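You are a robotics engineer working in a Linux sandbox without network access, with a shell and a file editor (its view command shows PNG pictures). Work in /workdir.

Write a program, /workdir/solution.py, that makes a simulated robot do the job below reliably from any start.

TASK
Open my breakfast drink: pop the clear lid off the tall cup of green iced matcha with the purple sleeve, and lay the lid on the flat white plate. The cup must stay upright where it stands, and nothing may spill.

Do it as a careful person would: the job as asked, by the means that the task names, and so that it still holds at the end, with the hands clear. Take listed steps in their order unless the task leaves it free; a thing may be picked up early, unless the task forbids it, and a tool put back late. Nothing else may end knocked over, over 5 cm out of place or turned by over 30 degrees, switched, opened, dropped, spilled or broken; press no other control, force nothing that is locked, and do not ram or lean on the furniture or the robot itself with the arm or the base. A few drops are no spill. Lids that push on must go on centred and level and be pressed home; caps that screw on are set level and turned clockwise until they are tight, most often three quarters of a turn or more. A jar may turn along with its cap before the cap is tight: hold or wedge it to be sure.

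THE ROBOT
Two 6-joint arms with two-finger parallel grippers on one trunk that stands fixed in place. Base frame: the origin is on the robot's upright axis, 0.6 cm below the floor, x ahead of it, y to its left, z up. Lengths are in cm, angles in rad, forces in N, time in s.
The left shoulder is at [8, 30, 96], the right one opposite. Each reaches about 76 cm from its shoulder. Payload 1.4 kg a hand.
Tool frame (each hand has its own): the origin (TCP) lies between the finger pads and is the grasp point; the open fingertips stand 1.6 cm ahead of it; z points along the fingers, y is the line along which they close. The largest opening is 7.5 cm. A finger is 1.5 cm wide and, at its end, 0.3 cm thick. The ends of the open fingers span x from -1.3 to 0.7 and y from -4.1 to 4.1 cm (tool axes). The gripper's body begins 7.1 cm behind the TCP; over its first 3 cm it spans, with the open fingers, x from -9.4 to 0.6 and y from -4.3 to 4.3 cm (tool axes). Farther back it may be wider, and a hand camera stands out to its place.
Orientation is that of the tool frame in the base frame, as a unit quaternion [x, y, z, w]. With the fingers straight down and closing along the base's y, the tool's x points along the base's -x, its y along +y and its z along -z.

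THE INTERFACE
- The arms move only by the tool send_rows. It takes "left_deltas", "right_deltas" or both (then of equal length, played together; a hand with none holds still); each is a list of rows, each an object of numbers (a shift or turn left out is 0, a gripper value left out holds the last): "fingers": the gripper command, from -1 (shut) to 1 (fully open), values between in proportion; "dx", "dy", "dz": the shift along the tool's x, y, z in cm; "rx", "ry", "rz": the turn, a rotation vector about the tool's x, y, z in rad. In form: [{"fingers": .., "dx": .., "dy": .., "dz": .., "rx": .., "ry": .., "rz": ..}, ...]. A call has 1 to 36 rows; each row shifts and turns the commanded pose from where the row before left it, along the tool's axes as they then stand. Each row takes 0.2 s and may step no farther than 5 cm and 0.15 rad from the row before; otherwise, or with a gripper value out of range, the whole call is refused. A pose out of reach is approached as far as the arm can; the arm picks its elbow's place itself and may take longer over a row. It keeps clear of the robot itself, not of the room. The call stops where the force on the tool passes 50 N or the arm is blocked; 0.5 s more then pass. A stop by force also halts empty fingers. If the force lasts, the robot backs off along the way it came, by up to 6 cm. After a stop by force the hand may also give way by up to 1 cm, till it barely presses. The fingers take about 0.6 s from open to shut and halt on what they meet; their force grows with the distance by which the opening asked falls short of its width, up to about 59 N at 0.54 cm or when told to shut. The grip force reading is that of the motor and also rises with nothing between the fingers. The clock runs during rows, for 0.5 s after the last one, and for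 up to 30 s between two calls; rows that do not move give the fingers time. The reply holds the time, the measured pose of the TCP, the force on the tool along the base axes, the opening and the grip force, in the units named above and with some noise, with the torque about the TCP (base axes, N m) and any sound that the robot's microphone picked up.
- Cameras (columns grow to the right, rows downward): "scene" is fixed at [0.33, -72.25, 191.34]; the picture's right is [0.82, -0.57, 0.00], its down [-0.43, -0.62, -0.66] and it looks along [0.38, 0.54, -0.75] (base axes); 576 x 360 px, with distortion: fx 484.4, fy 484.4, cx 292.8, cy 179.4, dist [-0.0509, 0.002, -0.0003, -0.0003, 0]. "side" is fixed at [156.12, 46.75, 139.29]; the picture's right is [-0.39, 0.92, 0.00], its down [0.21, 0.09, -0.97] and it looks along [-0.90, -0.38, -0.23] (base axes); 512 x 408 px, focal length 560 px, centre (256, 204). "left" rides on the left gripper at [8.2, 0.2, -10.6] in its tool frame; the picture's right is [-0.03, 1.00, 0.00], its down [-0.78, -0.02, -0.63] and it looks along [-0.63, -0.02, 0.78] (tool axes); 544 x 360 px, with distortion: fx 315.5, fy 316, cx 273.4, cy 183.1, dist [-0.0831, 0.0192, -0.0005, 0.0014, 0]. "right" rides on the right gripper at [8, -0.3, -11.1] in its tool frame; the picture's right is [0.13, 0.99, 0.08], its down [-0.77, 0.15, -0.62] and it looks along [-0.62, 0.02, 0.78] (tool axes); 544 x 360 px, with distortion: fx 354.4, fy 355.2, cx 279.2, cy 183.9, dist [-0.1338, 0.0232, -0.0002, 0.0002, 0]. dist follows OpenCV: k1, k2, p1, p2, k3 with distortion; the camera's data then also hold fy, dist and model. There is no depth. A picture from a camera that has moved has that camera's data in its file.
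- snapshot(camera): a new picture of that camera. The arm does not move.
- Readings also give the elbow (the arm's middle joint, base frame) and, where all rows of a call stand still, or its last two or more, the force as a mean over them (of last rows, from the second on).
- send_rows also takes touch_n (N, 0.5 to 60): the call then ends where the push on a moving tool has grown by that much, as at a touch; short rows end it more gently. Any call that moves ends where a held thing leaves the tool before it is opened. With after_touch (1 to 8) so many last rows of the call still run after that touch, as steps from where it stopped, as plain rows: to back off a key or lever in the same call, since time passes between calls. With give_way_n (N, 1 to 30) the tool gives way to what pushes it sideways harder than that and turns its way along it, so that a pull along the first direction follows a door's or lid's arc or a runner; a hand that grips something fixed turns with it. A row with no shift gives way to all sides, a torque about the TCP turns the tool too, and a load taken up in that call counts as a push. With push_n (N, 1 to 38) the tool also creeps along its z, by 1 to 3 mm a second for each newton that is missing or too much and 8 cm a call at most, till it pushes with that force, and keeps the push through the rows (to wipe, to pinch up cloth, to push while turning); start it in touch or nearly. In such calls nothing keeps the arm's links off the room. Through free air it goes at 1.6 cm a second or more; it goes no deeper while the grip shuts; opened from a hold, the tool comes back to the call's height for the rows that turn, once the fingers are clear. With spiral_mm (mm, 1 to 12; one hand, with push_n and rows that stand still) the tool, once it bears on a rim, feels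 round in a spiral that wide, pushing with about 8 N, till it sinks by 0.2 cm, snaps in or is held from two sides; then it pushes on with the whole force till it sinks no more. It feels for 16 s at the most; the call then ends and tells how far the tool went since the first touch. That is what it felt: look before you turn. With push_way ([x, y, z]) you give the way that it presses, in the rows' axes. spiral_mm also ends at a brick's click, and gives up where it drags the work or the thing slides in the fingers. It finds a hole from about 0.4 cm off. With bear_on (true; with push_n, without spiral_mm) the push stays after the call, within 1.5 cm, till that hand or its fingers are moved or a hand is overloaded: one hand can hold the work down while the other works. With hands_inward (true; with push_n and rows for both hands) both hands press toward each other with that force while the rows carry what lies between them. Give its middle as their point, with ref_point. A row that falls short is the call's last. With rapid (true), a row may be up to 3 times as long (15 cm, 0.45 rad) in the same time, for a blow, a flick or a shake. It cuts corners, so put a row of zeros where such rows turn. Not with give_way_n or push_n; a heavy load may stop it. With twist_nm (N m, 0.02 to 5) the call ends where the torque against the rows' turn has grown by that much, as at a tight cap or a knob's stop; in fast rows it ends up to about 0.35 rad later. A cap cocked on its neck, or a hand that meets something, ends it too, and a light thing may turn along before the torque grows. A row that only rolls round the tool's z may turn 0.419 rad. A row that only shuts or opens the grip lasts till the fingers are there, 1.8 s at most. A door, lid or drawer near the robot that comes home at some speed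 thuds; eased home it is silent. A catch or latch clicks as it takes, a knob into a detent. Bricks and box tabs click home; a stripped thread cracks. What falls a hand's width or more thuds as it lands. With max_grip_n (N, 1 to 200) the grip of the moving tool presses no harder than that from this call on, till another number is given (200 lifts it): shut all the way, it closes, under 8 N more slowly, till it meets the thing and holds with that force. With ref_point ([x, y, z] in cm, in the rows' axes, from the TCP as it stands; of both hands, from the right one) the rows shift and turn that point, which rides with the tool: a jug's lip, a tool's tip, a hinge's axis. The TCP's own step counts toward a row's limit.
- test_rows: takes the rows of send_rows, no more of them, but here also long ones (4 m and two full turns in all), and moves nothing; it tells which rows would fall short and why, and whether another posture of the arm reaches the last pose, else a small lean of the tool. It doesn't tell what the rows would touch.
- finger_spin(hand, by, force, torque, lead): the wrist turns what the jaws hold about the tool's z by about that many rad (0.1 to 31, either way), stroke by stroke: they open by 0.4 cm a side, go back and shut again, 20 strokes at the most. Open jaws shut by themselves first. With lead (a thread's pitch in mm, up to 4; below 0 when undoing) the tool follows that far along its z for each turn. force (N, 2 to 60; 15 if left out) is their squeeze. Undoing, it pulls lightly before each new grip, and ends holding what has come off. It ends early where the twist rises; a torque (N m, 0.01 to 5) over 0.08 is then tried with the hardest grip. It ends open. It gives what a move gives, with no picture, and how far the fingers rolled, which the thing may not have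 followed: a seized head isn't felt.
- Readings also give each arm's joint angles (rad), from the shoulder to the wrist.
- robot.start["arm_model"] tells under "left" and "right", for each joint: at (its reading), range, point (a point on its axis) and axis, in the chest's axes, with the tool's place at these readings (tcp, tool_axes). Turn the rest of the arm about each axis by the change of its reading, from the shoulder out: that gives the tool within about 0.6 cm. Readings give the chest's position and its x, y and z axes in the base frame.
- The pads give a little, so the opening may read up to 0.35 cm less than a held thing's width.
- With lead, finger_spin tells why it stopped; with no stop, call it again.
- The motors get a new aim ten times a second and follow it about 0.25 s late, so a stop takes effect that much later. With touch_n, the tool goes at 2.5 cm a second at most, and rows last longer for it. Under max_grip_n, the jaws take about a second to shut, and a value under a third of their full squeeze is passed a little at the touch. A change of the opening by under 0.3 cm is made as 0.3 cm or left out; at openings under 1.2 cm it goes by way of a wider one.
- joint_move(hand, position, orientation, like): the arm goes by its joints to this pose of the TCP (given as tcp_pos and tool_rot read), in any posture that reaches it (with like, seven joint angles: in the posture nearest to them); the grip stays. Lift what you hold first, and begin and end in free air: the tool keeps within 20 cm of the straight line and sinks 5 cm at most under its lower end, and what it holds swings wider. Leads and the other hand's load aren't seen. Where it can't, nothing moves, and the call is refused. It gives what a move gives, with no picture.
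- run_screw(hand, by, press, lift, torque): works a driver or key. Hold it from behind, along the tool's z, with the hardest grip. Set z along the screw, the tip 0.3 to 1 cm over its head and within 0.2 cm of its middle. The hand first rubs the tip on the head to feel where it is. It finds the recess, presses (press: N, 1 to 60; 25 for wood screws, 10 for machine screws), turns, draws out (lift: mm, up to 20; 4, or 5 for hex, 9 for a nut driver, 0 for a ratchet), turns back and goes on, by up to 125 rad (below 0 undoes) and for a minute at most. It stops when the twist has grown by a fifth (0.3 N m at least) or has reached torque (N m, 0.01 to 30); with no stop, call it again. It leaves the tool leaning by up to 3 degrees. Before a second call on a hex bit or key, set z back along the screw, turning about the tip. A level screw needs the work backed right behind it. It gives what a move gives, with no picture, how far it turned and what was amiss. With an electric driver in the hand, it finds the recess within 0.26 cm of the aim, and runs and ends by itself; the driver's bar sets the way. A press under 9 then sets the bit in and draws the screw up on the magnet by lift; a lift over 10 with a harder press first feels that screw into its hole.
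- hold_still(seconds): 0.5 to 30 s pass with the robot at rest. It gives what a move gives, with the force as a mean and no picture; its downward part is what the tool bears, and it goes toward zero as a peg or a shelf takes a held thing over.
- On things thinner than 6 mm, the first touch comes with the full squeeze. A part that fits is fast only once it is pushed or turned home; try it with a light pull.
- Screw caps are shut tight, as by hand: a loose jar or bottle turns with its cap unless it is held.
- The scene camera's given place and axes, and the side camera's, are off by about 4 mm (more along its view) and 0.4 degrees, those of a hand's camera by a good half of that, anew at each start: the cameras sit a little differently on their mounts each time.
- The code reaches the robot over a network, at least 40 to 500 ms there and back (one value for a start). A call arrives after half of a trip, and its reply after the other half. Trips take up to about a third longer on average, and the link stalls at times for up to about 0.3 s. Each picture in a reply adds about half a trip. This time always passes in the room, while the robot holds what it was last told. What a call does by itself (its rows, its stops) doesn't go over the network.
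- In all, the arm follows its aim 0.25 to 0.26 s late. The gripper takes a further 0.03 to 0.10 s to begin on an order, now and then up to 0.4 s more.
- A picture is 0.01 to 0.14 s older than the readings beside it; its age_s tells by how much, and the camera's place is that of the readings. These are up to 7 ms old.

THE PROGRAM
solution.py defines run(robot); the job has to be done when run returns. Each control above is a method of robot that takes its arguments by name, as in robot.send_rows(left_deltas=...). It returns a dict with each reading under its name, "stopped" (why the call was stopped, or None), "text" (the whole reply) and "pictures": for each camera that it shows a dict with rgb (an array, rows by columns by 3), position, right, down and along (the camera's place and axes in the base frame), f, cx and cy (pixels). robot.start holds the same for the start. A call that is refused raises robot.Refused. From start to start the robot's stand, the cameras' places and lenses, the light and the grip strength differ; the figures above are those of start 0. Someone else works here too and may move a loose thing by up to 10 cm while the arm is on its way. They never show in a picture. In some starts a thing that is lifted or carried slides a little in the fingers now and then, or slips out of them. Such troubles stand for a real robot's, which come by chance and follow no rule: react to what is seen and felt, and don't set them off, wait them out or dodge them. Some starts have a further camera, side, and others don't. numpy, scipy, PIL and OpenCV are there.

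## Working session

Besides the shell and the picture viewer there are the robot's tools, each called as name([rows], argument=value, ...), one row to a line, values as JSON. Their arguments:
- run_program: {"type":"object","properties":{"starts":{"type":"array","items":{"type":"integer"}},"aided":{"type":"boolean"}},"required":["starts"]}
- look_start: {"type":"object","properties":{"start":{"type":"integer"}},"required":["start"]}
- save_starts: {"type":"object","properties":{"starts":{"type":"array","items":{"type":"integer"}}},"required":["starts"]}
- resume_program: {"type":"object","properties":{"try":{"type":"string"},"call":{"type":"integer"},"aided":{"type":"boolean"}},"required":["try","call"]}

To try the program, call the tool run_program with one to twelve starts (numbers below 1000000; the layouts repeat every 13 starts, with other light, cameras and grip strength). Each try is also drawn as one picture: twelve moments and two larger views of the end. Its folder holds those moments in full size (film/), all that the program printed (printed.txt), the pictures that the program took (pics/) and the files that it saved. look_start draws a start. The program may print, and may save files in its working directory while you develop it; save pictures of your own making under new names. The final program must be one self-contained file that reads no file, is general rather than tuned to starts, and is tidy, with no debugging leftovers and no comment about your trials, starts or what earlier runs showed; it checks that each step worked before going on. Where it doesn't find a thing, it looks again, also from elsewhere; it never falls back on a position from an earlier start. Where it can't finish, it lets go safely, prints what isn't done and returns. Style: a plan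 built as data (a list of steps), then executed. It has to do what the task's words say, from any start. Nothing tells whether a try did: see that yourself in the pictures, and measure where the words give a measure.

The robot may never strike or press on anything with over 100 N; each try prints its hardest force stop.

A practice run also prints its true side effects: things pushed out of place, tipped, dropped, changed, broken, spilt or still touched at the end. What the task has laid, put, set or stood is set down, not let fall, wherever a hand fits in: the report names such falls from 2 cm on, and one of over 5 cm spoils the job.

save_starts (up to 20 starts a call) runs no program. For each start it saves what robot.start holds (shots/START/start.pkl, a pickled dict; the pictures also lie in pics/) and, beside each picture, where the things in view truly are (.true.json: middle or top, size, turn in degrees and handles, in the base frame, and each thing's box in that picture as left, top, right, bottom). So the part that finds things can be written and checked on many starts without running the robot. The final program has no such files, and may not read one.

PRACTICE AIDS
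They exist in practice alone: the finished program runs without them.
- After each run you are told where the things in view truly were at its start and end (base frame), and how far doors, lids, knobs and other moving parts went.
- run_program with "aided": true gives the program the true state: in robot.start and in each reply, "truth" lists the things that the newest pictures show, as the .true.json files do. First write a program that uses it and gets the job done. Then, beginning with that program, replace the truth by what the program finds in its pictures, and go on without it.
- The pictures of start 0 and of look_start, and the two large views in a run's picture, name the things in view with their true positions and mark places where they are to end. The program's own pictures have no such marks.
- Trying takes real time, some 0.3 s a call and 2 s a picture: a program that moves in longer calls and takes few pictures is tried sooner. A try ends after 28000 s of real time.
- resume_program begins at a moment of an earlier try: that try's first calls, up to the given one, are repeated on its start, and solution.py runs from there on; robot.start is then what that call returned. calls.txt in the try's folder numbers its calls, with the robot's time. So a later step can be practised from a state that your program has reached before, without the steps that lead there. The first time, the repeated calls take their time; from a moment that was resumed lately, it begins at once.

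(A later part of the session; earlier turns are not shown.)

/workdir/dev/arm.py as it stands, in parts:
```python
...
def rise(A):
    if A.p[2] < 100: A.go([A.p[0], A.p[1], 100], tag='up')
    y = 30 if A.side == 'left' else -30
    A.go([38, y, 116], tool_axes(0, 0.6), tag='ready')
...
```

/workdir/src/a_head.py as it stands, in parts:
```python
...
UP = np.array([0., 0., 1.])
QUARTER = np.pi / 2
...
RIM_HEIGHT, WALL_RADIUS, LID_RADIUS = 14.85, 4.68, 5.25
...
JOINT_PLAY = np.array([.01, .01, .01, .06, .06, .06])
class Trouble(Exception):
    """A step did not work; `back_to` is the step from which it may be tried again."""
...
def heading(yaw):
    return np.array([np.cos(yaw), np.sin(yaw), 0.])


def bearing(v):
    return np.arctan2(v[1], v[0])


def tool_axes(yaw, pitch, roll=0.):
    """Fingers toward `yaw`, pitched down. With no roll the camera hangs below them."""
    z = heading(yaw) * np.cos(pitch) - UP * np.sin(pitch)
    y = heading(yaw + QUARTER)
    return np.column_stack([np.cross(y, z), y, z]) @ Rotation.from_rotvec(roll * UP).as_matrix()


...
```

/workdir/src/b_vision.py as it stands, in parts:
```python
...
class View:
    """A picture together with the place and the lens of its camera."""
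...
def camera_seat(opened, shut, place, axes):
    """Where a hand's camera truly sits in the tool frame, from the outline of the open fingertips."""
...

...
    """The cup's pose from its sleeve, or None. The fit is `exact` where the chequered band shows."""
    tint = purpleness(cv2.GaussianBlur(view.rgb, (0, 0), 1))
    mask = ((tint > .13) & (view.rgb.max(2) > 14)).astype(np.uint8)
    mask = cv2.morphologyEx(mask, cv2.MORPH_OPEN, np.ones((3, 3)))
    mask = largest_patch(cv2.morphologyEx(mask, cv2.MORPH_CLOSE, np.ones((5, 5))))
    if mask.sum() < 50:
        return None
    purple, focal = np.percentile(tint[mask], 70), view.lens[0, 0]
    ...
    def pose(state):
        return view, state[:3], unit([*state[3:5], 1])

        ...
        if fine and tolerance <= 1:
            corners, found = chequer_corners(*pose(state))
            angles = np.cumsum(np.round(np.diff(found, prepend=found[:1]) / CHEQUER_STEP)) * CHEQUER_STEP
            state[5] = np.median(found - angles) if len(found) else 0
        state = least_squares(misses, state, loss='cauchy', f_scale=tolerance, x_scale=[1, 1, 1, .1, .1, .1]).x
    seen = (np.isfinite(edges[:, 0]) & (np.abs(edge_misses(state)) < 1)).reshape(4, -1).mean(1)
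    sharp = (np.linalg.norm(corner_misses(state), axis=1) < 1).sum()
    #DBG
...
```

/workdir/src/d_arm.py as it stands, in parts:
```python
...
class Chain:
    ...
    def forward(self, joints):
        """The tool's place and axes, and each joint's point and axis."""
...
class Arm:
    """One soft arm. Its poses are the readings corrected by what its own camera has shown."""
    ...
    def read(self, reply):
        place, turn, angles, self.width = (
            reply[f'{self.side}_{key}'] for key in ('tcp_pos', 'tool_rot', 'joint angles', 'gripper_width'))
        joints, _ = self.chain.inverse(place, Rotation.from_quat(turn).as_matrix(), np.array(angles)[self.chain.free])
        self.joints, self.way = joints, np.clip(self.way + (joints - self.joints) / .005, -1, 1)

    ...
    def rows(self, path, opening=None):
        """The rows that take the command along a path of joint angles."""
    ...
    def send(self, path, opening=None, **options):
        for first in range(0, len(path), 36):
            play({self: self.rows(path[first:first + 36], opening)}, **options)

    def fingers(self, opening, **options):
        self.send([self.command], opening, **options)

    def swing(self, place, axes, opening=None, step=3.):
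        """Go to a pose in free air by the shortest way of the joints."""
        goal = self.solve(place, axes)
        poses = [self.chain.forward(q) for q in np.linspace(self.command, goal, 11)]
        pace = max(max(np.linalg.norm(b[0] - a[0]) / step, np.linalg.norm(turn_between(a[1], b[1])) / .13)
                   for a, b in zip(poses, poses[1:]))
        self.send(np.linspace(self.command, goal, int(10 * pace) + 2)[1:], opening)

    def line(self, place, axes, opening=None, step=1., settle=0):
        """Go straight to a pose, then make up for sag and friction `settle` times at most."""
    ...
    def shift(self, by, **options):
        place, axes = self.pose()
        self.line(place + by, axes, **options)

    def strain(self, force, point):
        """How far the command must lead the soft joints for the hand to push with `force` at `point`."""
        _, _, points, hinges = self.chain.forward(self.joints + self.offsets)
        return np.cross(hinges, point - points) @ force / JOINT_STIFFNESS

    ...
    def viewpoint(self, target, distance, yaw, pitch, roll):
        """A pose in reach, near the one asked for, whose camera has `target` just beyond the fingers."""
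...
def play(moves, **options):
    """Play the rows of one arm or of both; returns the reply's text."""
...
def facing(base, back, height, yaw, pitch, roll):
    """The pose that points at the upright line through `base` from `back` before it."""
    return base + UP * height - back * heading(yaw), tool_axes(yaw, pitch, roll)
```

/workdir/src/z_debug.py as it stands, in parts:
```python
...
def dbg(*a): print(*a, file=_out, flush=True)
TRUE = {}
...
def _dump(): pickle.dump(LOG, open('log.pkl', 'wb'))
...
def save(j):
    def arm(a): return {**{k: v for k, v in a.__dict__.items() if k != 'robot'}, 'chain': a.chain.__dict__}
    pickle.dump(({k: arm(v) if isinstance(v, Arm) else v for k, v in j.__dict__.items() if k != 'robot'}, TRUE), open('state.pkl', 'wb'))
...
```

resume_program(try="014_start2", call=38, aided=true)

```text
start 2: the program ran to its end; ended at 138 s after 42 calls; force stops 0; side effects: drink is still touched; drink/cap is still touched; picture: runs/016_start2/film.png
truly, at the start (base frame, cm): iced matcha cup middle [64.5, -21.2, 97.9], turned 84.0 degrees; fork middle [51.9, -32.6, 72.1], turned 174.0 degrees; fork middle [52.3, -28.7, 72.1], turned 174.0 degrees; fork middle [52.8, -24.8, 72.1], turned 174.0 degrees; cutlery tray middle [53.4, -18.9, 72.4], turned 84.0 degrees; towel drawer middle [66.0, 39.4, 73.5], slid to 0.0 (shut 0.0, open 37.3); spoon middle [54.2, -11.6, 71.9], turned 174.0 degrees; side plate middle [60.4, 4.0, 91.4], turned 84.0 degrees; cutlery drawer middle [56.4, -15.8, 73.5], slid to 3.39 (shut 0.0, open 37.3); spoon middle [54.8, -6.3, 71.9], turned 174.0 degrees; sip lid middle [64.5, -21.2, 105.5], turned 84.0 degrees; white rose middle [83.2, 18.8, 93.3], turned 50.0 degrees; white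 rose middle [82.2, 25.9, 92.1], turned 96.0 degrees; chia pudding cup middle [71.0, -46.6, 94.1], turned 99.0 degrees; pudding lid middle [71.0, -46.6, 97.7], turned 99.0 degrees
truly, at the end (base frame, cm): iced matcha cup middle [64.7, -21.3, 97.9], turned 81.0 degrees; sip lid middle [64.9, -21.5, 105.6], turned 81.0 degrees; glass vase middle [79.1, -27.7, 102.0], turned 48.0 degrees; cutlery drawer middle [56.4, -15.8, 73.5], slid to 3.39 (shut 0.0, open 37.3); chia pudding cup middle [71.0, -46.6, 94.1], turned 99.0 degrees; pudding lid middle [71.0, -46.6, 97.7], turned 99.0 degrees; side plate middle [60.4, 4.0, 91.4], turned 84.0 degrees; cutlery tray middle [53.4, -18.9, 72.4], turned 84.0 degrees; fork middle [52.8, -24.8, 72.1], turned 174.0 degrees; spoon middle [53.6, -17.0, 71.9], turned 174.0 degrees; fork middle [52.3, -28.7, 72.1], turned 174.0 degrees; paper straw middle [85.8, -7.9, 90.8], turned -168.0 degrees; fork middle [51.9, -32.6, 72.1], turned 174.0 degrees; spoon middle [54.2, -11.6, 71.9], turned 174.0 degrees; flower food bottle middle [93.3, -12.5, 95.1], turned 44.0 degrees; green cap middle [93.3, -12.5, 99.3], turned 44.0 degrees
truly, parts that move: towel drawer slides from 0 (shut) to 373 (open) mm: 0 at the start, 0 to 0 on the way, 0 at the end; cutlery drawer slides from 0 (shut) to 373 (open) mm: 33.9 at the start, 33.9 to 33.9 on the way, 33.9 at the end
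5.70 r 5.83 l 0.04 h 0.48 | r 5.78 l -0.01 h 0.36 | r 5.79 l 0.03 h 0.34 w 0.0 [64.5, -21.2, 105.5]
5.55 r 5.51 l -0.01 h -0.10 | r 5.49 l 0.05 h 0.35 | r 5.52 l -0.03 h 0.30 w 0.02 [64.6, -21.2, 105.5]
5.40 r 5.47 l 0.06 h 0.12 | r 5.40 l 0.08 h 0.08 | r 5.43 l -0.05 h 0.04 w 0.62 [64.6, -21.2, 105.5]
5.25 r 5.35 l 0.02 h -0.24 | r 5.33 l -0.00 h 0.07 | r 5.34 l -0.05 h 0.03 w 0.62 [64.6, -21.2, 105.5]
5.10 r 5.19 l 0.15 h -0.43 | r 5.08 l 0.10 h 0.17 | r 5.12 l -0.01 h 0.15 w 0.78 [64.6, -21.3, 105.5]
4.95 r 5.02 l 0.04 h -0.28 | r 4.94 l 0.09 h 0.30 | r 4.99 l 0.01 h 0.26 w 1.07 [64.6, -21.2, 105.5]
4.80 r 4.90 l 0.15 h -0.14 | r 4.85 l 0.09 h 0.30 | r 4.97 l 0.03 h 0.34 w 1.14 [64.6, -21.3, 105.5]
4.65 r 4.74 l 0.15 h -0.05 | r 4.67 l 0.16 h 0.40 | r 4.95 l 0.06 h 0.38 w 1.15 [64.8, -21.4, 105.6]
4.50 r 4.56 l 0.22 h -0.03 | r 4.54 l 0.19 h 0.45 | r 4.90 l 0.09 h 0.37 w 1.09 [64.9, -21.5, 105.6]
```

```bash
cd /workdir/src; python3 - <<'E'
s=open('b_vision.py').read()
s=s.replace("def fit_cup(view, middle=None):","def fit_cup(view, size=1., middle=None):")
s=s.replace("    return CupFit(*pose(state)[1:], exact=sharp >= 7) if seen[::2].min() > .3 else None\n","""    _, middle, axis = pose(state)
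    return CupFit(view.place + size * (middle - view.place), axis, sharp >= 7) if seen[::2].min() > .3 else None
""")
open('b_vision.py','w').write(s)
E
cat > e_exp.py <<'E'
class Job:
    def __init__(self, robot):
        self.robot = robot
        self.left, self.right = Arm(robot, 'left'), Arm(robot, 'right'); self.size, self.doubt = 1., .025
    def rest(self, arm): return np.r_[40, 1.08 * arm.shoulder[1], 120], tool_axes(0, .1)
    def raise_arms(self):
        for arm in (self.left, self.right):
            arm.shift(UP * max(0, 99 - arm.pose()[0][2]), step=4)
            arm.swing(*self.rest(arm), opening=7.5)
            opened = arm.view(); arm.fingers(0)
            seat = camera_seat(opened, arm.view(), arm.camera_place, arm.camera_axes)
            dbg('seat', seat, arm.camera_place)
            if seat is not None: arm.camera_place = seat
            else: print('NO SEAT')
    def find_cup(self):
        fits = [fit_cup(View(p)) for c, p in self.robot.start['pictures'].items() if c in ('scene',)]
        self.cup = np.mean([f.middle for f in fits if f], 0) - SLEEVE_MIDDLE * UP
        self.b = bearing(self.cup - self.left.shoulder) - .1; self.a = self.b + 1.5
    def sight(self, arm, yaw, views):
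        looks = []; arm.cup = self.cup
        for height, distance, pitch, roll in views:
            arm.swing(*arm.viewpoint(arm.cup + height * UP, distance, yaw, pitch, roll), opening=0)
            view = arm.view(); fit = fit_cup(view)
            if not fit or not fit.exact: print('poor look', arm.side, bool(fit))
            if not fit: continue
            axes = arm.pose()[1]
            looks.append((arm.joints, (fit.middle - view.place) @ axes, fit.axis @ axes))
            def misses(x):
                out = [x[:6] / JOINT_PLAY, [(x[9] - self.size) / self.doubt]]
                for joints, middle, axis in looks:
                    place, axes = arm.chain.forward(joints + x[:6])[:2]
                    out += [(place + axes @ (arm.camera_place + x[9] * middle) - x[6:9]) / .25, (axes @ axis)[:2] / .008]
                return np.concatenate(out)
            s = least_squares(misses, np.r_[arm.offsets, fit.middle, self.size])
            arm.offsets = s.x[:6]; arm.cup = s.x[6:9] - SLEEVE_MIDDLE * s.x[9] * UP
            dbg('     offs', np.degrees(arm.offsets).round(1), 'res', np.abs(s.fun).max().round(1), arm.cup, s.x[9].round(3))
        self.size, self.doubt = s.x[9], .012; self.cup = arm.cup
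        print(f"size {self.size:.3f} ({TRUE['iced matcha cup']['size'][2] / 15:.3f}) res {np.abs(s.fun).max():.1f}", end='; ')
    def track(self, arm):
        v = arm.view(); mid = SLEEVE_MIDDLE * self.size * UP
        for guess in (arm.cup + mid, None):
            f = fit_cup(v, self.size, guess)
            if f and f.exact:
                if np.linalg.norm(f.middle - mid - arm.cup) > 1: print('cup moved', arm.side, f.middle - mid - arm.cup)
                arm.cup = f.middle - mid; return f
        raise Trouble('no fit ' + arm.side)
    def over_plate(self, h, pitch): return facing(self.plate - 3 * heading(self.c + QUARTER), 10, h, self.c, pitch, QUARTER)
    def survey(self):
        L = self.left; T = TRUE
        self.plate = L.cup + (np.array(T['side plate']['centre']) - T['iced matcha cup']['centre']) * [1, 1, 0]
        self.c = bearing(self.plate - L.shoulder)
        L.swing(*L.viewpoint(self.plate, 36, self.c + .3, .9, QUARTER), opening=0); L.view()
        L.swing(*facing(L.cup, 18, 22, self.b, .3, QUARTER), opening=2.4)
    def hold(self):
        R = self.right; a = self.a; ph = np.radians(20)
        h = 1.8 - (tool_axes(a, ph) @ R.camera_place)[2]
        R.swing(*facing(R.cup, 9, 8, a, ph, 0), opening=7.5); self.track(R)
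        R.line(*facing(R.cup, 5.5, h, a, ph, 0), settle=1); self.track(R)
        R.line(*facing(R.cup, 4.2, h, a, ph, 0), step=.5, settle=2)
        R.line(*facing(R.cup, 2.8 + 7 * (self.size - 1), h, a, ph, 0), step=.4, settle=1)
        R.fingers(0, max_grip_n=GRIP)
        print('hold', R.width)
    def pinch(self):
        L = self.left; b = self.b
        def rim(): f = self.track(L); return f.middle + (14.9 - SLEEVE_MIDDLE) * self.size * f.axis
        def radius(): return (c - L.pose()[0]) @ heading(b) - 1.6
        c = L.cup + 14.9 * self.size * UP
        L.swing(*facing(c, 11, 0, b, 0, QUARTER)); L.line(*facing(c, 8.5, 0, b, 0, QUARTER)); c = rim()
        L.line(*facing(c, 7.7, 0, b, 0, QUARTER), step=.5, settle=2)
        r = 4.87 * self.size + .32; known = False
        for i in range(6):
            L.line(*facing(c, r + 1.6, 0, b, 0, QUARTER), step=.4, settle=1 * (i == 0))
            L.fingers(0, max_grip_n=45); c = rim(); w = L.width
            print(f'aim {r:.2f} r {radius():.2f} w {w} t', TRUE['iced matcha cup']['tilt'], end='; ')
            if w < .4: r = min(r, radius() - .3)
            elif w > .86: r = radius() + (w - .74) / 2.2; known = True
            elif w < .66 and radius() > r + (.12 if known else -.1): r = r if known else min(r, radius() - .1)
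            else: break
            if i < 5: L.fingers(2.2)
    def pop(self):
        L, R = self.left, self.right; b = self.b
        dl = L.strain(UP, L.cup - 5 * heading(b)); dr = R.strain(-UP, R.cup - 3 * heading(b))
        self.easy = R.command; z0 = L.pose()[0][2]; rise = []; W = []
        R.send([R.command + dr])
        for i in range(30):
            t = play({L: L.rows([L.command + dl * k * .5 for k in (1, 2)]), R: R.rows([R.command + dr * k * .4 for k in (1, 2)])})
            rise.append(L.pose()[0][2] - z0); W.append(L.width)
            if rise[-1] > 2.5: break
        print('\npull', i + 1, 'pop' in t, W[-3:], np.round(rise[-2:], 1), end=' ')
        R.send(np.linspace(R.command, self.easy, i // 2 + 3)[1:])
        L.shift(UP * max(0, z0 + 8 - L.pose()[0][2]))
        L.view(); print('lid t', TRUE['sip lid']['tilt'], 'cup t', TRUE['iced matcha cup']['tilt'], 'w', R.width)
        if L.width < .2 or 'pop' not in t: raise Trouble('lost')
    def lay(self):
        L, R = self.left, self.right; c = self.c
        L.swing(*L.viewpoint(self.plate + 5 * UP, 32, c + .3, .5, QUARTER), step=2); L.view()
        def at(h):
            pitch = np.interp(h, (3.6, 7), (.3, .15)); back = np.sqrt(10.2 ** 2 - (min(h, 6.5) - 1) ** 2) - LID_RADIUS + .5
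            p, A = facing(self.plate, back, h, c, pitch, QUARTER)
            return p - 1.6 * A[:, 2], A
        L.swing(*at(10), step=2); L.view(); print('over t', TRUE['sip lid']['tilt'], end=' ')
        for h in (7, 5.5, 4.5, 3.7):
            L.line(*at(h), step=.5)
        L.view()
        print('laid', L.width, TRUE['sip lid']['foot_top_z'], TRUE['sip lid']['tilt'], TRUE['side plate']['foot_top_z'])
        L.fingers(1.5)
        L.shift(-3 * heading(c) + 2 * UP, step=1)
        L.shift(8 * UP)
        L.swing(*L.viewpoint(self.plate, 36, c + .3, .9, QUARTER), opening=0); L.view()
    def release(self):
        R = self.right
        R.fingers(7.5); R.shift(-3 * heading(self.a), step=1); R.shift(-8 * heading(self.a) + 6 * UP); R.view()
GRIP = 30
E
cat > x_full.py <<'E'
def run(robot):
    j = Job(robot)
    try:
        j.raise_arms(); j.find_cup()
        j.sight(j.left, j.b, [(16, 32, .3, -QUARTER), (11, 30, .7, 0), (13, 28, .3, QUARTER)]); j.survey()
        j.sight(j.right, j.a - .4, [(16, 32, .3, -QUARTER), (13, 30, .3, QUARTER), (11, 28, .7, 0)])
        j.hold(); save(j); j.pinch(); j.pop(); j.lay()
    except Trouble as t: print('Trouble', t)
    try: j.release()
    except Trouble as t: print('Trouble', t)
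    _dump()
E
./mk "e_exp.py x_full.py"
```

```text
(no output)
```

run_program(starts=[2,7,9,4], aided=true)

```text
start 2: the program ran to its end; ended at 125 s after 75 calls; force stops 0; side effects: none; picture: runs/017_start2/film.png
truly, at the start (base frame, cm): iced matcha cup middle [64.5, -21.2, 97.9], turned 84.0 degrees; fork middle [51.9, -32.6, 72.1], turned 174.0 degrees; fork middle [52.3, -28.7, 72.1], turned 174.0 degrees; fork middle [52.8, -24.8, 72.1], turned 174.0 degrees; cutlery tray middle [53.4, -18.9, 72.4], turned 84.0 degrees; towel drawer middle [66.0, 39.4, 73.5], slid to 0.0 (shut 0.0, open 37.3); spoon middle [54.2, -11.6, 71.9], turned 174.0 degrees; side plate middle [60.4, 4.0, 91.4], turned 84.0 degrees; cutlery drawer middle [56.4, -15.8, 73.5], slid to 3.39 (shut 0.0, open 37.3); spoon middle [54.8, -6.3, 71.9], turned 174.0 degrees; sip lid middle [64.5, -21.2, 105.5], turned 84.0 degrees; white rose middle [83.2, 18.8, 93.3], turned 50.0 degrees; white rose middle [82.2, 25.9, 92.1], turned 96.0 degrees; chia pudding cup middle [71.0, -46.6, 94.1], turned 99.0 degrees; pudding lid middle [71.0, -46.6, 97.7], turned 99.0 degrees
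truly, at the end (base frame, cm): iced matcha cup middle [64.6, -21.1, 97.9], turned 82.0 degrees; sip lid middle [60.5, 3.6, 92.0], turned 102.0 degrees; side plate middle [60.4, 4.0, 91.4], turned 84.0 degrees; pudding lid middle [71.0, -46.6, 97.7], turned 99.0 degrees; glass vase middle [79.1, -27.7, 102.0], turned 48.0 degrees; chia pudding cup middle [71.0, -46.6, 94.1], turned 99.0 degrees; fork middle [52.3, -28.7, 72.1], turned 174.0 degrees; fork middle [51.9, -32.6, 72.1], turned 174.0 degrees; fork middle [52.8, -24.8, 72.1], turned 174.0 degrees; cutlery drawer middle [56.4, -15.8, 73.5], slid to 3.39 (shut 0.0, open 37.3); cutlery tray middle [53.4, -18.9, 72.4], turned 84.0 degrees; spoon middle [53.6, -17.0, 71.9], turned 174.0 degrees; spoon middle [54.2, -11.6, 71.9], turned 174.0 degrees; cereal bowl middle [60.9, -64.5, 93.7], turned 132.0 degrees; white rose middle [83.2, 18.8, 93.3], turned 50.0 degrees; teaspoon middle [86.0, -51.1, 91.2], turned -164.0 degrees
truly, parts that move: towel drawer slides from 0 (shut) to 373 (open) mm: 0 at the start, 0 to 0 on the way, 0 at the end; cutlery drawer slides from 0 (shut) to 373 (open) mm: 33.9 at the start, 33.9 to 33.9 on the way, 33.9 at the end
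size 0.990 (0.987) res 1.7; size 0.989 (0.987) res 1.1; hold 6.61
aim 5.13 r 5.21 w 0.78 t 1; 
pull 10 True [0.67, 0.66, 0.61] [ 0.7 14.5] lid t 20 cup t 0 w 6.5
over t 8 laid 0.59 [90.8, 96.6] 17 [90.5, 92.4]

start 7: the program ran to its end; ended at 81 s after 53 calls; force stops 0; side effects: drink/cap is still touched; picture: runs/017_start7/film.png
truly, at the start (base frame, cm): iced matcha cup middle [55.8, -17.3, 96.7], turned 85.0 degrees; side plate middle [50.9, 7.5, 90.4], turned 85.0 degrees; cereal bowl middle [54.1, -59.3, 92.5], turned 118.0 degrees; pudding lid middle [63.0, -42.4, 96.5], turned 100.0 degrees; chia pudding cup middle [63.0, -42.4, 93.0], turned 100.0 degrees; towel drawer middle [55.4, 42.8, 72.5], slid to 0.0 (shut 0.0, open 37.0); sip lid middle [55.8, -17.3, 104.3], turned 85.0 degrees; white rose middle [73.1, 23.0, 92.3], turned 51.0 degrees; white rose middle [71.8, 30.0, 91.0], turned 98.0 degrees
truly, at the end (base frame, cm): iced matcha cup middle [56.1, -18.1, 96.8], turned 80.0 degrees; sip lid middle [56.2, -18.2, 104.4], turned 80.0 degrees; glass vase middle [70.4, -19.6, 101.3], turned 49.0 degrees; side plate middle [50.9, 7.5, 90.4], turned 85.0 degrees; pudding lid middle [63.0, -42.4, 96.5], turned 100.0 degrees; chia pudding cup middle [63.0, -42.4, 93.0], turned 100.0 degrees; paper straw middle [74.7, -7.1, 89.7], turned -176.0 degrees; cutlery drawer middle [50.9, -12.5, 72.5], slid to 0.0 (shut 0.0, open 37.0); teaspoon middle [75.1, -37.0, 90.1], turned 114.0 degrees; cereal bowl middle [54.1, -59.3, 92.5], turned 118.0 degrees; strawberry middle [78.7, -51.1, 91.7], turned -170.0 degrees
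truly, parts that move: towel drawer slides from 0 (shut) to 370 (open) mm: 0 at the start, 0 to 0 on the way, 0 at the end; cutlery drawer slides from 0 (shut) to 370 (open) mm: 0 at the start, 0 to 0 on the way, 0 at the end
size 0.975 (0.980) res 1.0; size 0.975 (0.980) res 0.9; hold 6.57
aim 5.07 r 5.57 w 0.0 t 1; aim 5.07 r 5.55 w 0.0 t 1; Trouble a pose was out of reach

start 9: the program ran to its end; ended at 124 s after 87 calls; force stops 0; side effects: none; picture: runs/017_start9/film.png
truly, at the start (base frame, cm): iced matcha cup middle [62.1, -0.2, 101.1], turned 96.0 degrees; side plate middle [52.1, 24.5, 94.4], turned 96.0 degrees; spoon middle [45.8, 11.8, 73.9], turned -174.0 degrees; spoon middle [46.4, 6.4, 73.9], turned -174.0 degrees; cereal bowl middle [64.2, -48.1, 96.6], turned 74.0 degrees; cutlery drawer middle [49.5, 3.0, 75.5], slid to 6.71 (shut 0.0, open 39.0); spoon middle [47.0, 1.1, 73.9], turned -174.0 degrees; sip lid middle [62.2, -0.2, 109.1], turned 96.0 degrees
truly, at the end (base frame, cm): iced matcha cup middle [62.2, -0.2, 101.1], turned 96.0 degrees; sip lid middle [50.4, 25.0, 94.9], turned 121.0 degrees; side plate middle [52.0, 24.5, 94.4], turned 97.0 degrees; pudding lid middle [74.8, -24.6, 100.8], turned 111.0 degrees; chia pudding cup middle [74.8, -24.6, 97.1], turned 111.0 degrees; glass vase middle [83.7, -8.7, 104.9], turned 43.0 degrees; fork middle [48.3, -10.6, 74.0], turned -173.0 degrees; fork middle [48.7, -14.4, 74.0], turned -173.0 degrees; fork middle [47.9, -6.7, 74.0], turned -173.0 degrees; cutlery drawer middle [49.5, 3.0, 75.5], slid to 6.71 (shut 0.0, open 39.0); cutlery tray middle [47.2, -0.8, 74.3], turned 96.0 degrees; spoon middle [46.4, 6.4, 73.9], turned -174.0 degrees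; spoon middle [45.8, 11.8, 73.9], turned -174.0 degrees; teaspoon middle [91.7, -18.9, 94.1], turned -164.0 degrees; white rose middle [71.8, 45.0, 96.0], turned 73.0 degrees; paper straw middle [77.5, 20.0, 93.6], turned 177.0 degrees
truly, parts that move: cutlery drawer slides from 0 (shut) to 390 (open) mm: 67.1 at the start, 67.1 to 67.1 on the way, 67.1 at the end; towel drawer slides from 0 (shut) to 390 (open) mm: 0 at the start, 0 to 0 on the way, 0 at the end
size 1.022 (1.027) res 1.1; size 1.026 (1.027) res 1.7; hold 6.64
aim 5.32 r 5.20 w 0.92 t 0; aim 5.28 r 5.19 w 0.89 t 0; aim 5.26 r 5.20 w 0.89 t 0; aim 5.26 r 5.23 w 0.81 t 0; 
pull 9 True [0.81, 0.81, 0.65] [ 0.4 10.5] lid t 11 cup t 0 w 6.59
over t 16 laid 0.65 [93.1, 100.4] 21 [93.3, 95.5]

start 4: the program ran to its end; ended at 123 s after 90 calls; force stops 0; side effects: none; picture: runs/017_start4/film.png
truly, at the start (base frame, cm): iced matcha cup middle [67.1, -5.5, 101.1], turned 90.0 degrees; fork middle [55.4, -18.2, 74.3], turned -180.0 degrees; fork middle [55.4, -14.3, 74.3], turned -180.0 degrees; fork middle [55.4, -10.4, 74.3], turned -180.0 degrees; side plate middle [59.8, 20.0, 94.5], turned 90.0 degrees; spoon middle [55.3, 8.1, 74.1], turned -180.0 degrees; spoon middle [55.4, -2.6, 74.1], turned -180.0 degrees; cutlery tray middle [55.4, -4.6, 74.4], turned 90.0 degrees; spoon middle [55.3, 2.7, 74.1], turned -180.0 degrees; cutlery drawer middle [58.1, -1.0, 75.7], slid to 3.55 (shut 0.0, open 38.9); towel drawer middle [61.3, 57.4, 75.7], slid to 0.0 (shut 0.0, open 38.9); cereal bowl middle [66.1, -49.1, 96.8], turned 54.0 degrees
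truly, at the end (base frame, cm): iced matcha cup middle [67.2, -5.5, 101.1], turned 90.0 degrees; sip lid middle [58.5, 20.0, 95.0], turned 116.0 degrees; side plate middle [59.8, 20.0, 94.5], turned 90.0 degrees; pudding lid middle [77.0, -31.0, 100.9], turned 105.0 degrees; chia pudding cup middle [77.0, -31.0, 97.2], turned 105.0 degrees; fork middle [55.4, -18.2, 74.3], turned -180.0 degrees; fork middle [55.4, -10.4, 74.3], turned -180.0 degrees; cutlery drawer middle [58.1, -1.0, 75.7], slid to 3.55 (shut 0.0, open 38.9); cutlery tray middle [55.4, -4.6, 74.4], turned 90.0 degrees; glass vase middle [90.4, -8.0, 106.5], turned 68.0 degrees; spoon middle [55.4, -2.6, 74.1], turned -180.0 degrees; paper straw middle [77.8, 9.3, 93.7], turned -169.0 degrees; cereal bowl middle [66.1, -49.1, 96.8], turned 54.0 degrees; spoon middle [55.3, 2.7, 74.1], turned -180.0 degrees; spoon middle [55.3, 8.1, 74.1], turned -180.0 degrees; teaspoon middle [95.2, -31.4, 94.2], turned -157.0 degrees
truly, parts that move: cutlery drawer slides from 0 (shut) to 389 (open) mm: 35.5 at the start, 35.5 to 35.5 on the way, 35.5 at the end; towel drawer slides from 0 (shut) to 389 (open) mm: 0 at the start, 0 to 0 on the way, 0 at the end
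size 1.022 (1.027) res 0.9; size 1.019 (1.027) res 1.2; hold 6.88
aim 5.28 r 5.28 w 0.64 t 0; aim 5.18 r 5.06 w 0.9 t 0; aim 5.13 r 5.05 w 0.9 t 0; aim 5.13 r 5.22 w 0.67 t 0; 
pull 10 True [0.64, 0.64, 0.7] [ 0.5 11.6] lid t 15 cup t 0 w 6.85
over t 13 laid 0.64 [93.3, 100.2] 20 [93.4, 95.6]
```

```bash
cd /workdir/src; wc -l *; cat mk; cat a_head.py b_vision.py
```

```text
   62 a_head.py
  177 b_vision.py
    0 c_plate.py
  177 d_arm.py
  113 e_exp.py
    7 mk
   11 x_full.py
    6 x_prep.py
   16 x_probe.py
   25 x_try.py
   56 z_debug.py
  650 total
#!/bin/sh
# mk "job files" [run dirs with state.pkl]
cd /workdir/src; cat a_head.py b_vision.py c_*.py d_arm.py $1 z_debug.py > ../solution.py; shift
python3 -c "
import sys,base64
if sys.argv[1:]: print('STATES =',[base64.b64encode(open('/workdir/runs/'+f+'/state.pkl','rb').read()) for f in sys.argv[1:]])" "$@" >> ../solution.py
python3 -m py_compile ../solution.py
"""Pop the lid off the iced matcha and lay it on the flat white plate.

The right hand holds the cup down by its narrow foot. The left hand pinches the
lid's rim, peels it off and lays it down. Lengths are in cm, angles in rad.
"""
from collections import namedtuple

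import cv2
import numpy as np
from scipy.optimize import least_squares
from scipy.signal import find_peaks
from scipy.spatial.transform import Rotation

UP = np.array([0., 0., 1.])
QUARTER = np.pi / 2

# The things. Heights count from the counter.
PURPLE = (5.605, 10.853)
SLEEVE_MIDDLE, SLEEVE_RADIUS, TAPER = 8.229, 4.03, .1
CHEQUER_HEIGHT, CHEQUER_STEP = 4.94, np.pi / 20
RIM_HEIGHT, WALL_RADIUS, LID_RADIUS = 14.85, 4.68, 5.25
PLATE_HEIGHT, PLATE_RADII = 2., (8.6, 12.)

# The hand and the arm.
FINGERTIP = np.array([.5, 4.15, 1.6])
JOINT_STIFFNESS = np.array([80., 80., 80., 10., 10., 10.]) * 100  # N cm per rad
JOINT_DRAG = np.array([.0025, .002, .0045, .005, .0045, .005])
JOINT_PLAY = np.array([.01, .01, .01, .06, .06, .06])


class Trouble(Exception):
    """A step did not work; `back_to` is the step from which it may be tried again."""

    def __init__(self, what, back_to=None):
        super().__init__(what)
        self.back_to = back_to


def unit(v):
    return np.asarray(v, float) / np.linalg.norm(v)


def heading(yaw):
    return np.array([np.cos(yaw), np.sin(yaw), 0.])


def bearing(v):
    return np.arctan2(v[1], v[0])


def tool_axes(yaw, pitch, roll=0.):
    """Fingers toward `yaw`, pitched down. With no roll the camera hangs below them."""
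    z = heading(yaw) * np.cos(pitch) - UP * np.sin(pitch)
    y = heading(yaw + QUARTER)
    return np.column_stack([np.cross(y, z), y, z]) @ Rotation.from_rotvec(roll * UP).as_matrix()


def turn_between(a, b):
    """The rotation vector, in base axes, that takes axes `a` to axes `b`."""
    return Rotation.from_matrix(b @ a.T).as_rotvec()


# ---------------------------------------------------------------- seeing

class View:
    """A picture together with the place and the lens of its camera."""

    def __init__(self, picture):
        self.rgb = np.asarray(picture['rgb']).astype(np.float32)
        self.place = np.array(picture['position'], float)
        u, _, vt = np.linalg.svd(np.column_stack([picture[k] for k in ('right', 'down', 'along')]))
        self.axes = u @ vt
        self.lens = np.array([[picture['f'], 0, picture['cx']],
                              [0, picture.get('fy', picture['f']), picture['cy']], [0, 0, 1.]])
        self.dist = np.array(picture.get('dist', np.zeros(5)), float)

    def project(self, points):
        c = (points - self.place) @ self.axes
        depth = np.maximum(c[..., 2], 1e-3)
        x, y = c[..., 0] / depth, c[..., 1] / depth
        k1, k2, p1, p2, k3 = self.dist
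        r2 = np.minimum(x * x + y * y, 2.)
        gain = 1 + r2 * (k1 + r2 * (k2 + r2 * k3))
        u = x * gain + 2 * p1 * x * y + p2 * (r2 + 2 * x * x)
        v = y * gain + 2 * p2 * x * y + p1 * (r2 + 2 * y * y)
        return np.stack([u, v], -1) * self.lens.diagonal()[:2] + self.lens[:2, 2]

    def rays(self, pixels):
        flat = cv2.undistortPoints(np.asarray(pixels, float).reshape(-1, 1, 2), self.lens, self.dist)
        rays = np.column_stack([flat[:, 0], np.ones(len(flat))]) @ self.axes.T
        return rays / np.linalg.norm(rays, axis=1, keepdims=True)

    def sample(self, pixels, image=None):
        pixels = pixels.astype(np.float32)
        return cv2.remap(self.rgb if image is None else image, pixels[..., 0], pixels[..., 1],
                         cv2.INTER_LINEAR, borderMode=cv2.BORDER_REPLICATE)

    def inside(self, pixels, margin=3):
        limit = np.array(self.rgb.shape[1::-1]) - 1 - margin
        return ((pixels >= margin) & (pixels <= limit)).all(-1)


def largest_patch(mask):
    count, labels, stats, _ = cv2.connectedComponentsWithStats(mask.astype(np.uint8))
    return labels == 1 + stats[1:, cv2.CC_STAT_AREA].argmax() if count > 1 else labels > 0


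def camera_seat(opened, shut, place, axes):
    """Where a hand's camera truly sits in the tool frame, from the outline of the open fingertips."""
    across, along = np.arange(-2, 2, .02), np.arange(-1, 3.2, .02)
    tips = []
    for sign in (-1, 1):
        y, z = np.meshgrid(sign * (FINGERTIP[1] + across), along)
        grid = np.stack([np.full_like(y, FINGERTIP[0]), y, z], -1)
        pixels = opened.project(opened.place + (grid - place) @ axes @ opened.axes.T)
        ratio = (opened.sample(pixels).mean(2) + 2) / (shut.sample(pixels).mean(2) + 2)
        ratio = cv2.GaussianBlur(ratio, (0, 0), 1)
        backdrop, dark = np.median(ratio[along > 2.4]), np.percentile(ratio, 3)
        finger = largest_patch(ratio < (backdrop + dark) / 2)
        end = np.flatnonzero(finger.sum(1) >= 6).max(initial=0)
        if dark > .7 * backdrop or end < 50:
            return None
        outer = across[::-1][finger[end - 50:end - 10, ::-1].argmax(1)].mean()
        tips.append([FINGERTIP[0], sign * (FINGERTIP[1] + outer), along[end]])
    scale = 2 * FINGERTIP[1] / (tips[1][1] - tips[0][1])
    seat = FINGERTIP * [1, 0, 1] + scale * (place - np.mean(tips, 0))
    return seat if np.linalg.norm(seat - place) < 1.5 else None


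CupFit = namedtuple('CupFit', 'middle axis exact')


def purpleness(rgb):
    log = np.log(rgb + 8.)
    return np.minimum(log[..., 0], log[..., 2]) - log[..., 1]


def on_sleeve(view, middle, axis, angle, height):
    """Pixels of points on the sleeve; the angle counts from the side that faces the camera."""
    right = unit(np.cross(axis, view.place - middle))
    outward = np.cos(angle)[..., None] * np.cross(right, axis) + np.sin(angle)[..., None] * right
    rise = np.asarray(height - SLEEVE_MIDDLE)[..., None]
    return view.project(middle + rise * axis + (SLEEVE_RADIUS + TAPER * rise) * outward)


def sleeve_outline(view, middle, axis, count=24):
    """Pixels and outward normals along the purple's lower, right, upper and left border."""
    rise = (view.place - middle) @ axis
    distance = np.linalg.norm(view.place - middle - rise * axis)
    limit = np.arccos(np.clip((SLEEVE_RADIUS + TAPER * rise) / distance, -.9, .9))
    arc, one = np.arcsin(np.linspace(-.9, .9, count) * np.sin(limit)), np.ones(count)
    side = np.linspace(PURPLE[0] + .5, PURPLE[1] - .5, count)
    angle, height = np.r_[arc, limit * one, -arc, -limit * one], np.r_[PURPLE[0] * one, side, PURPLE[1] * one, side]
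    outline = on_sleeve(view, middle, axis, angle, height)
    way = on_sleeve(view, middle, axis, angle + np.repeat([.01, 0, -.01, 0], count),
                    height + np.repeat([0, .05, 0, -.05], count)) - outline
    return outline, way[:, ::-1] * [-1, 1] / (np.linalg.norm(way, axis=1, keepdims=True) + 1e-12)


def sleeve_edges(view, outline, normals, reach, purple):
    """Where the purple ends in a clear edge along each normal; NaN where it doesn't."""
    steps = np.arange(-reach - 4, reach + 4.01, .25)
    lines = outline[:, None] + steps[None, :, None] * normals[:, None]
    profiles = np.mean([view.sample(lines + k * normals[:, None, ::-1] * [1, -1]) for k in (-1, 0, 1)], 0)
    ends = np.cumsum(np.clip(purpleness(profiles) / purple - .5, -.5, .5), axis=1).argmax(1)
    found = np.full(len(outline), np.nan)
    for i, (profile, j) in enumerate(zip(profiles, ends)):
        if not (14 <= j < len(steps) - 14 and view.inside(lines[i, j])):
            continue
        inner = profile[j - 13:j - 7].mean(0)
        change = profile[j + 8:j + 14].mean(0) - inner
        if np.linalg.norm(change) > 6:
            mix = np.clip((profile[j - 10:j + 11] - inner) @ change / (change @ change), 0, 1)
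            found[i] = steps[j + 10] + .125 - .25 * mix.sum()
    return outline + found[:, None] * normals


def chequer_corners(view, middle, axis):
    """Pixels and angles of the corners in the chequered band under the purple."""
    angles, heights = np.meshgrid(np.arange(-1.15, 1.15, .004), CHEQUER_HEIGHT + np.arange(-.5, .5, .015))
    pixels = on_sleeve(view, middle, axis, angles, heights)
    band = np.log(view.sample(pixels)[..., 0] + 8)
    quadrants = np.sign(np.arange(-14., 15)) / 14
    cross = np.abs(cv2.sepFilter2D(band, -1, quadrants, quadrants)) * view.inside(pixels, 5)
    strength = cross.max(0)
    peaks, _ = find_peaks(strength, height=max(.2, .4 * strength.max()), distance=25)
    return pixels[cross.argmax(0)[peaks], peaks], angles[0, peaks]


def fit_cup(view, size=1., middle=None):
    """The cup's pose from its sleeve, or None. The fit is `exact` where the chequered band shows."""
    tint = purpleness(cv2.GaussianBlur(view.rgb, (0, 0), 1))
    mask = ((tint > .13) & (view.rgb.max(2) > 14)).astype(np.uint8)
    mask = cv2.morphologyEx(mask, cv2.MORPH_OPEN, np.ones((3, 3)))
    mask = largest_patch(cv2.morphologyEx(mask, cv2.MORPH_CLOSE, np.ones((5, 5))))
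    if mask.sum() < 50:
        return None
    purple, focal = np.percentile(tint[mask], 70), view.lens[0, 0]
    if middle is None:
        rays = view.rays(np.argwhere(mask)[:, ::-1])
        ray = unit(rays.mean(0))
        spread = np.ptp(np.percentile(rays @ unit(np.cross(ray, UP)), [1, 99])) + 2 / focal
        middle = view.place + ray * (2 * SLEEVE_RADIUS / spread - 3) + 3 * heading(bearing(ray))
    span = focal * 2 * SLEEVE_RADIUS / np.linalg.norm(middle - view.place)
    state = np.r_[middle, 0, 0, 0]  # middle, tilt, and the turn of the chequered band

    def pose(state):
        return view, state[:3], unit([*state[3:5], 1])

    def edge_misses(state):
        return np.nan_to_num(((sleeve_outline(*pose(state))[0] - edges) * normals).sum(1))

    def corner_misses(state):
        return on_sleeve(*pose(state), angles + state[5], CHEQUER_HEIGHT) - corners

    def misses(state):
        # A sheen blurs the two sides, so they count for little where the corners show.
        weights = np.repeat([1, .05, 1, .05], len(edges) // 4) if len(angles) >= 8 else 1
        return np.r_[weights * edge_misses(state), 1.5 * corner_misses(state).ravel(), state[3:5] * (3 if fine else 3000)]

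    corners, angles = np.zeros((0, 2)), np.zeros(0)
    for reach, tolerance in ((.3 * span, 5), (.2 * span, 3), (.1 * span, 1.5), (5, 1), (3, .5), (3, .4)):
        outline, normals = sleeve_outline(*pose(state))
        edges = sleeve_edges(view, outline, normals, max(3, round(reach)), purple)
        if np.isfinite(edges[:, 0]).sum() < 20:
            return None
        fine = span > 55 and tolerance <= 1.5
        if fine and tolerance <= 1:
            corners, found = chequer_corners(*pose(state))
            angles = np.cumsum(np.round(np.diff(found, prepend=found[:1]) / CHEQUER_STEP)) * CHEQUER_STEP
            state[5] = np.median(found - angles) if len(found) else 0
        state = least_squares(misses, state, loss='cauchy', f_scale=tolerance, x_scale=[1, 1, 1, .1, .1, .1]).x
    seen = (np.isfinite(edges[:, 0]) & (np.abs(edge_misses(state)) < 1)).reshape(4, -1).mean(1)
    sharp = (np.linalg.norm(corner_misses(state), axis=1) < 1).sum()
    #DBG
    _, middle, axis = pose(state)
    return CupFit(view.place + size * (middle - view.place), axis, sharp >= 7) if seen[::2].min() > .3 else None
```

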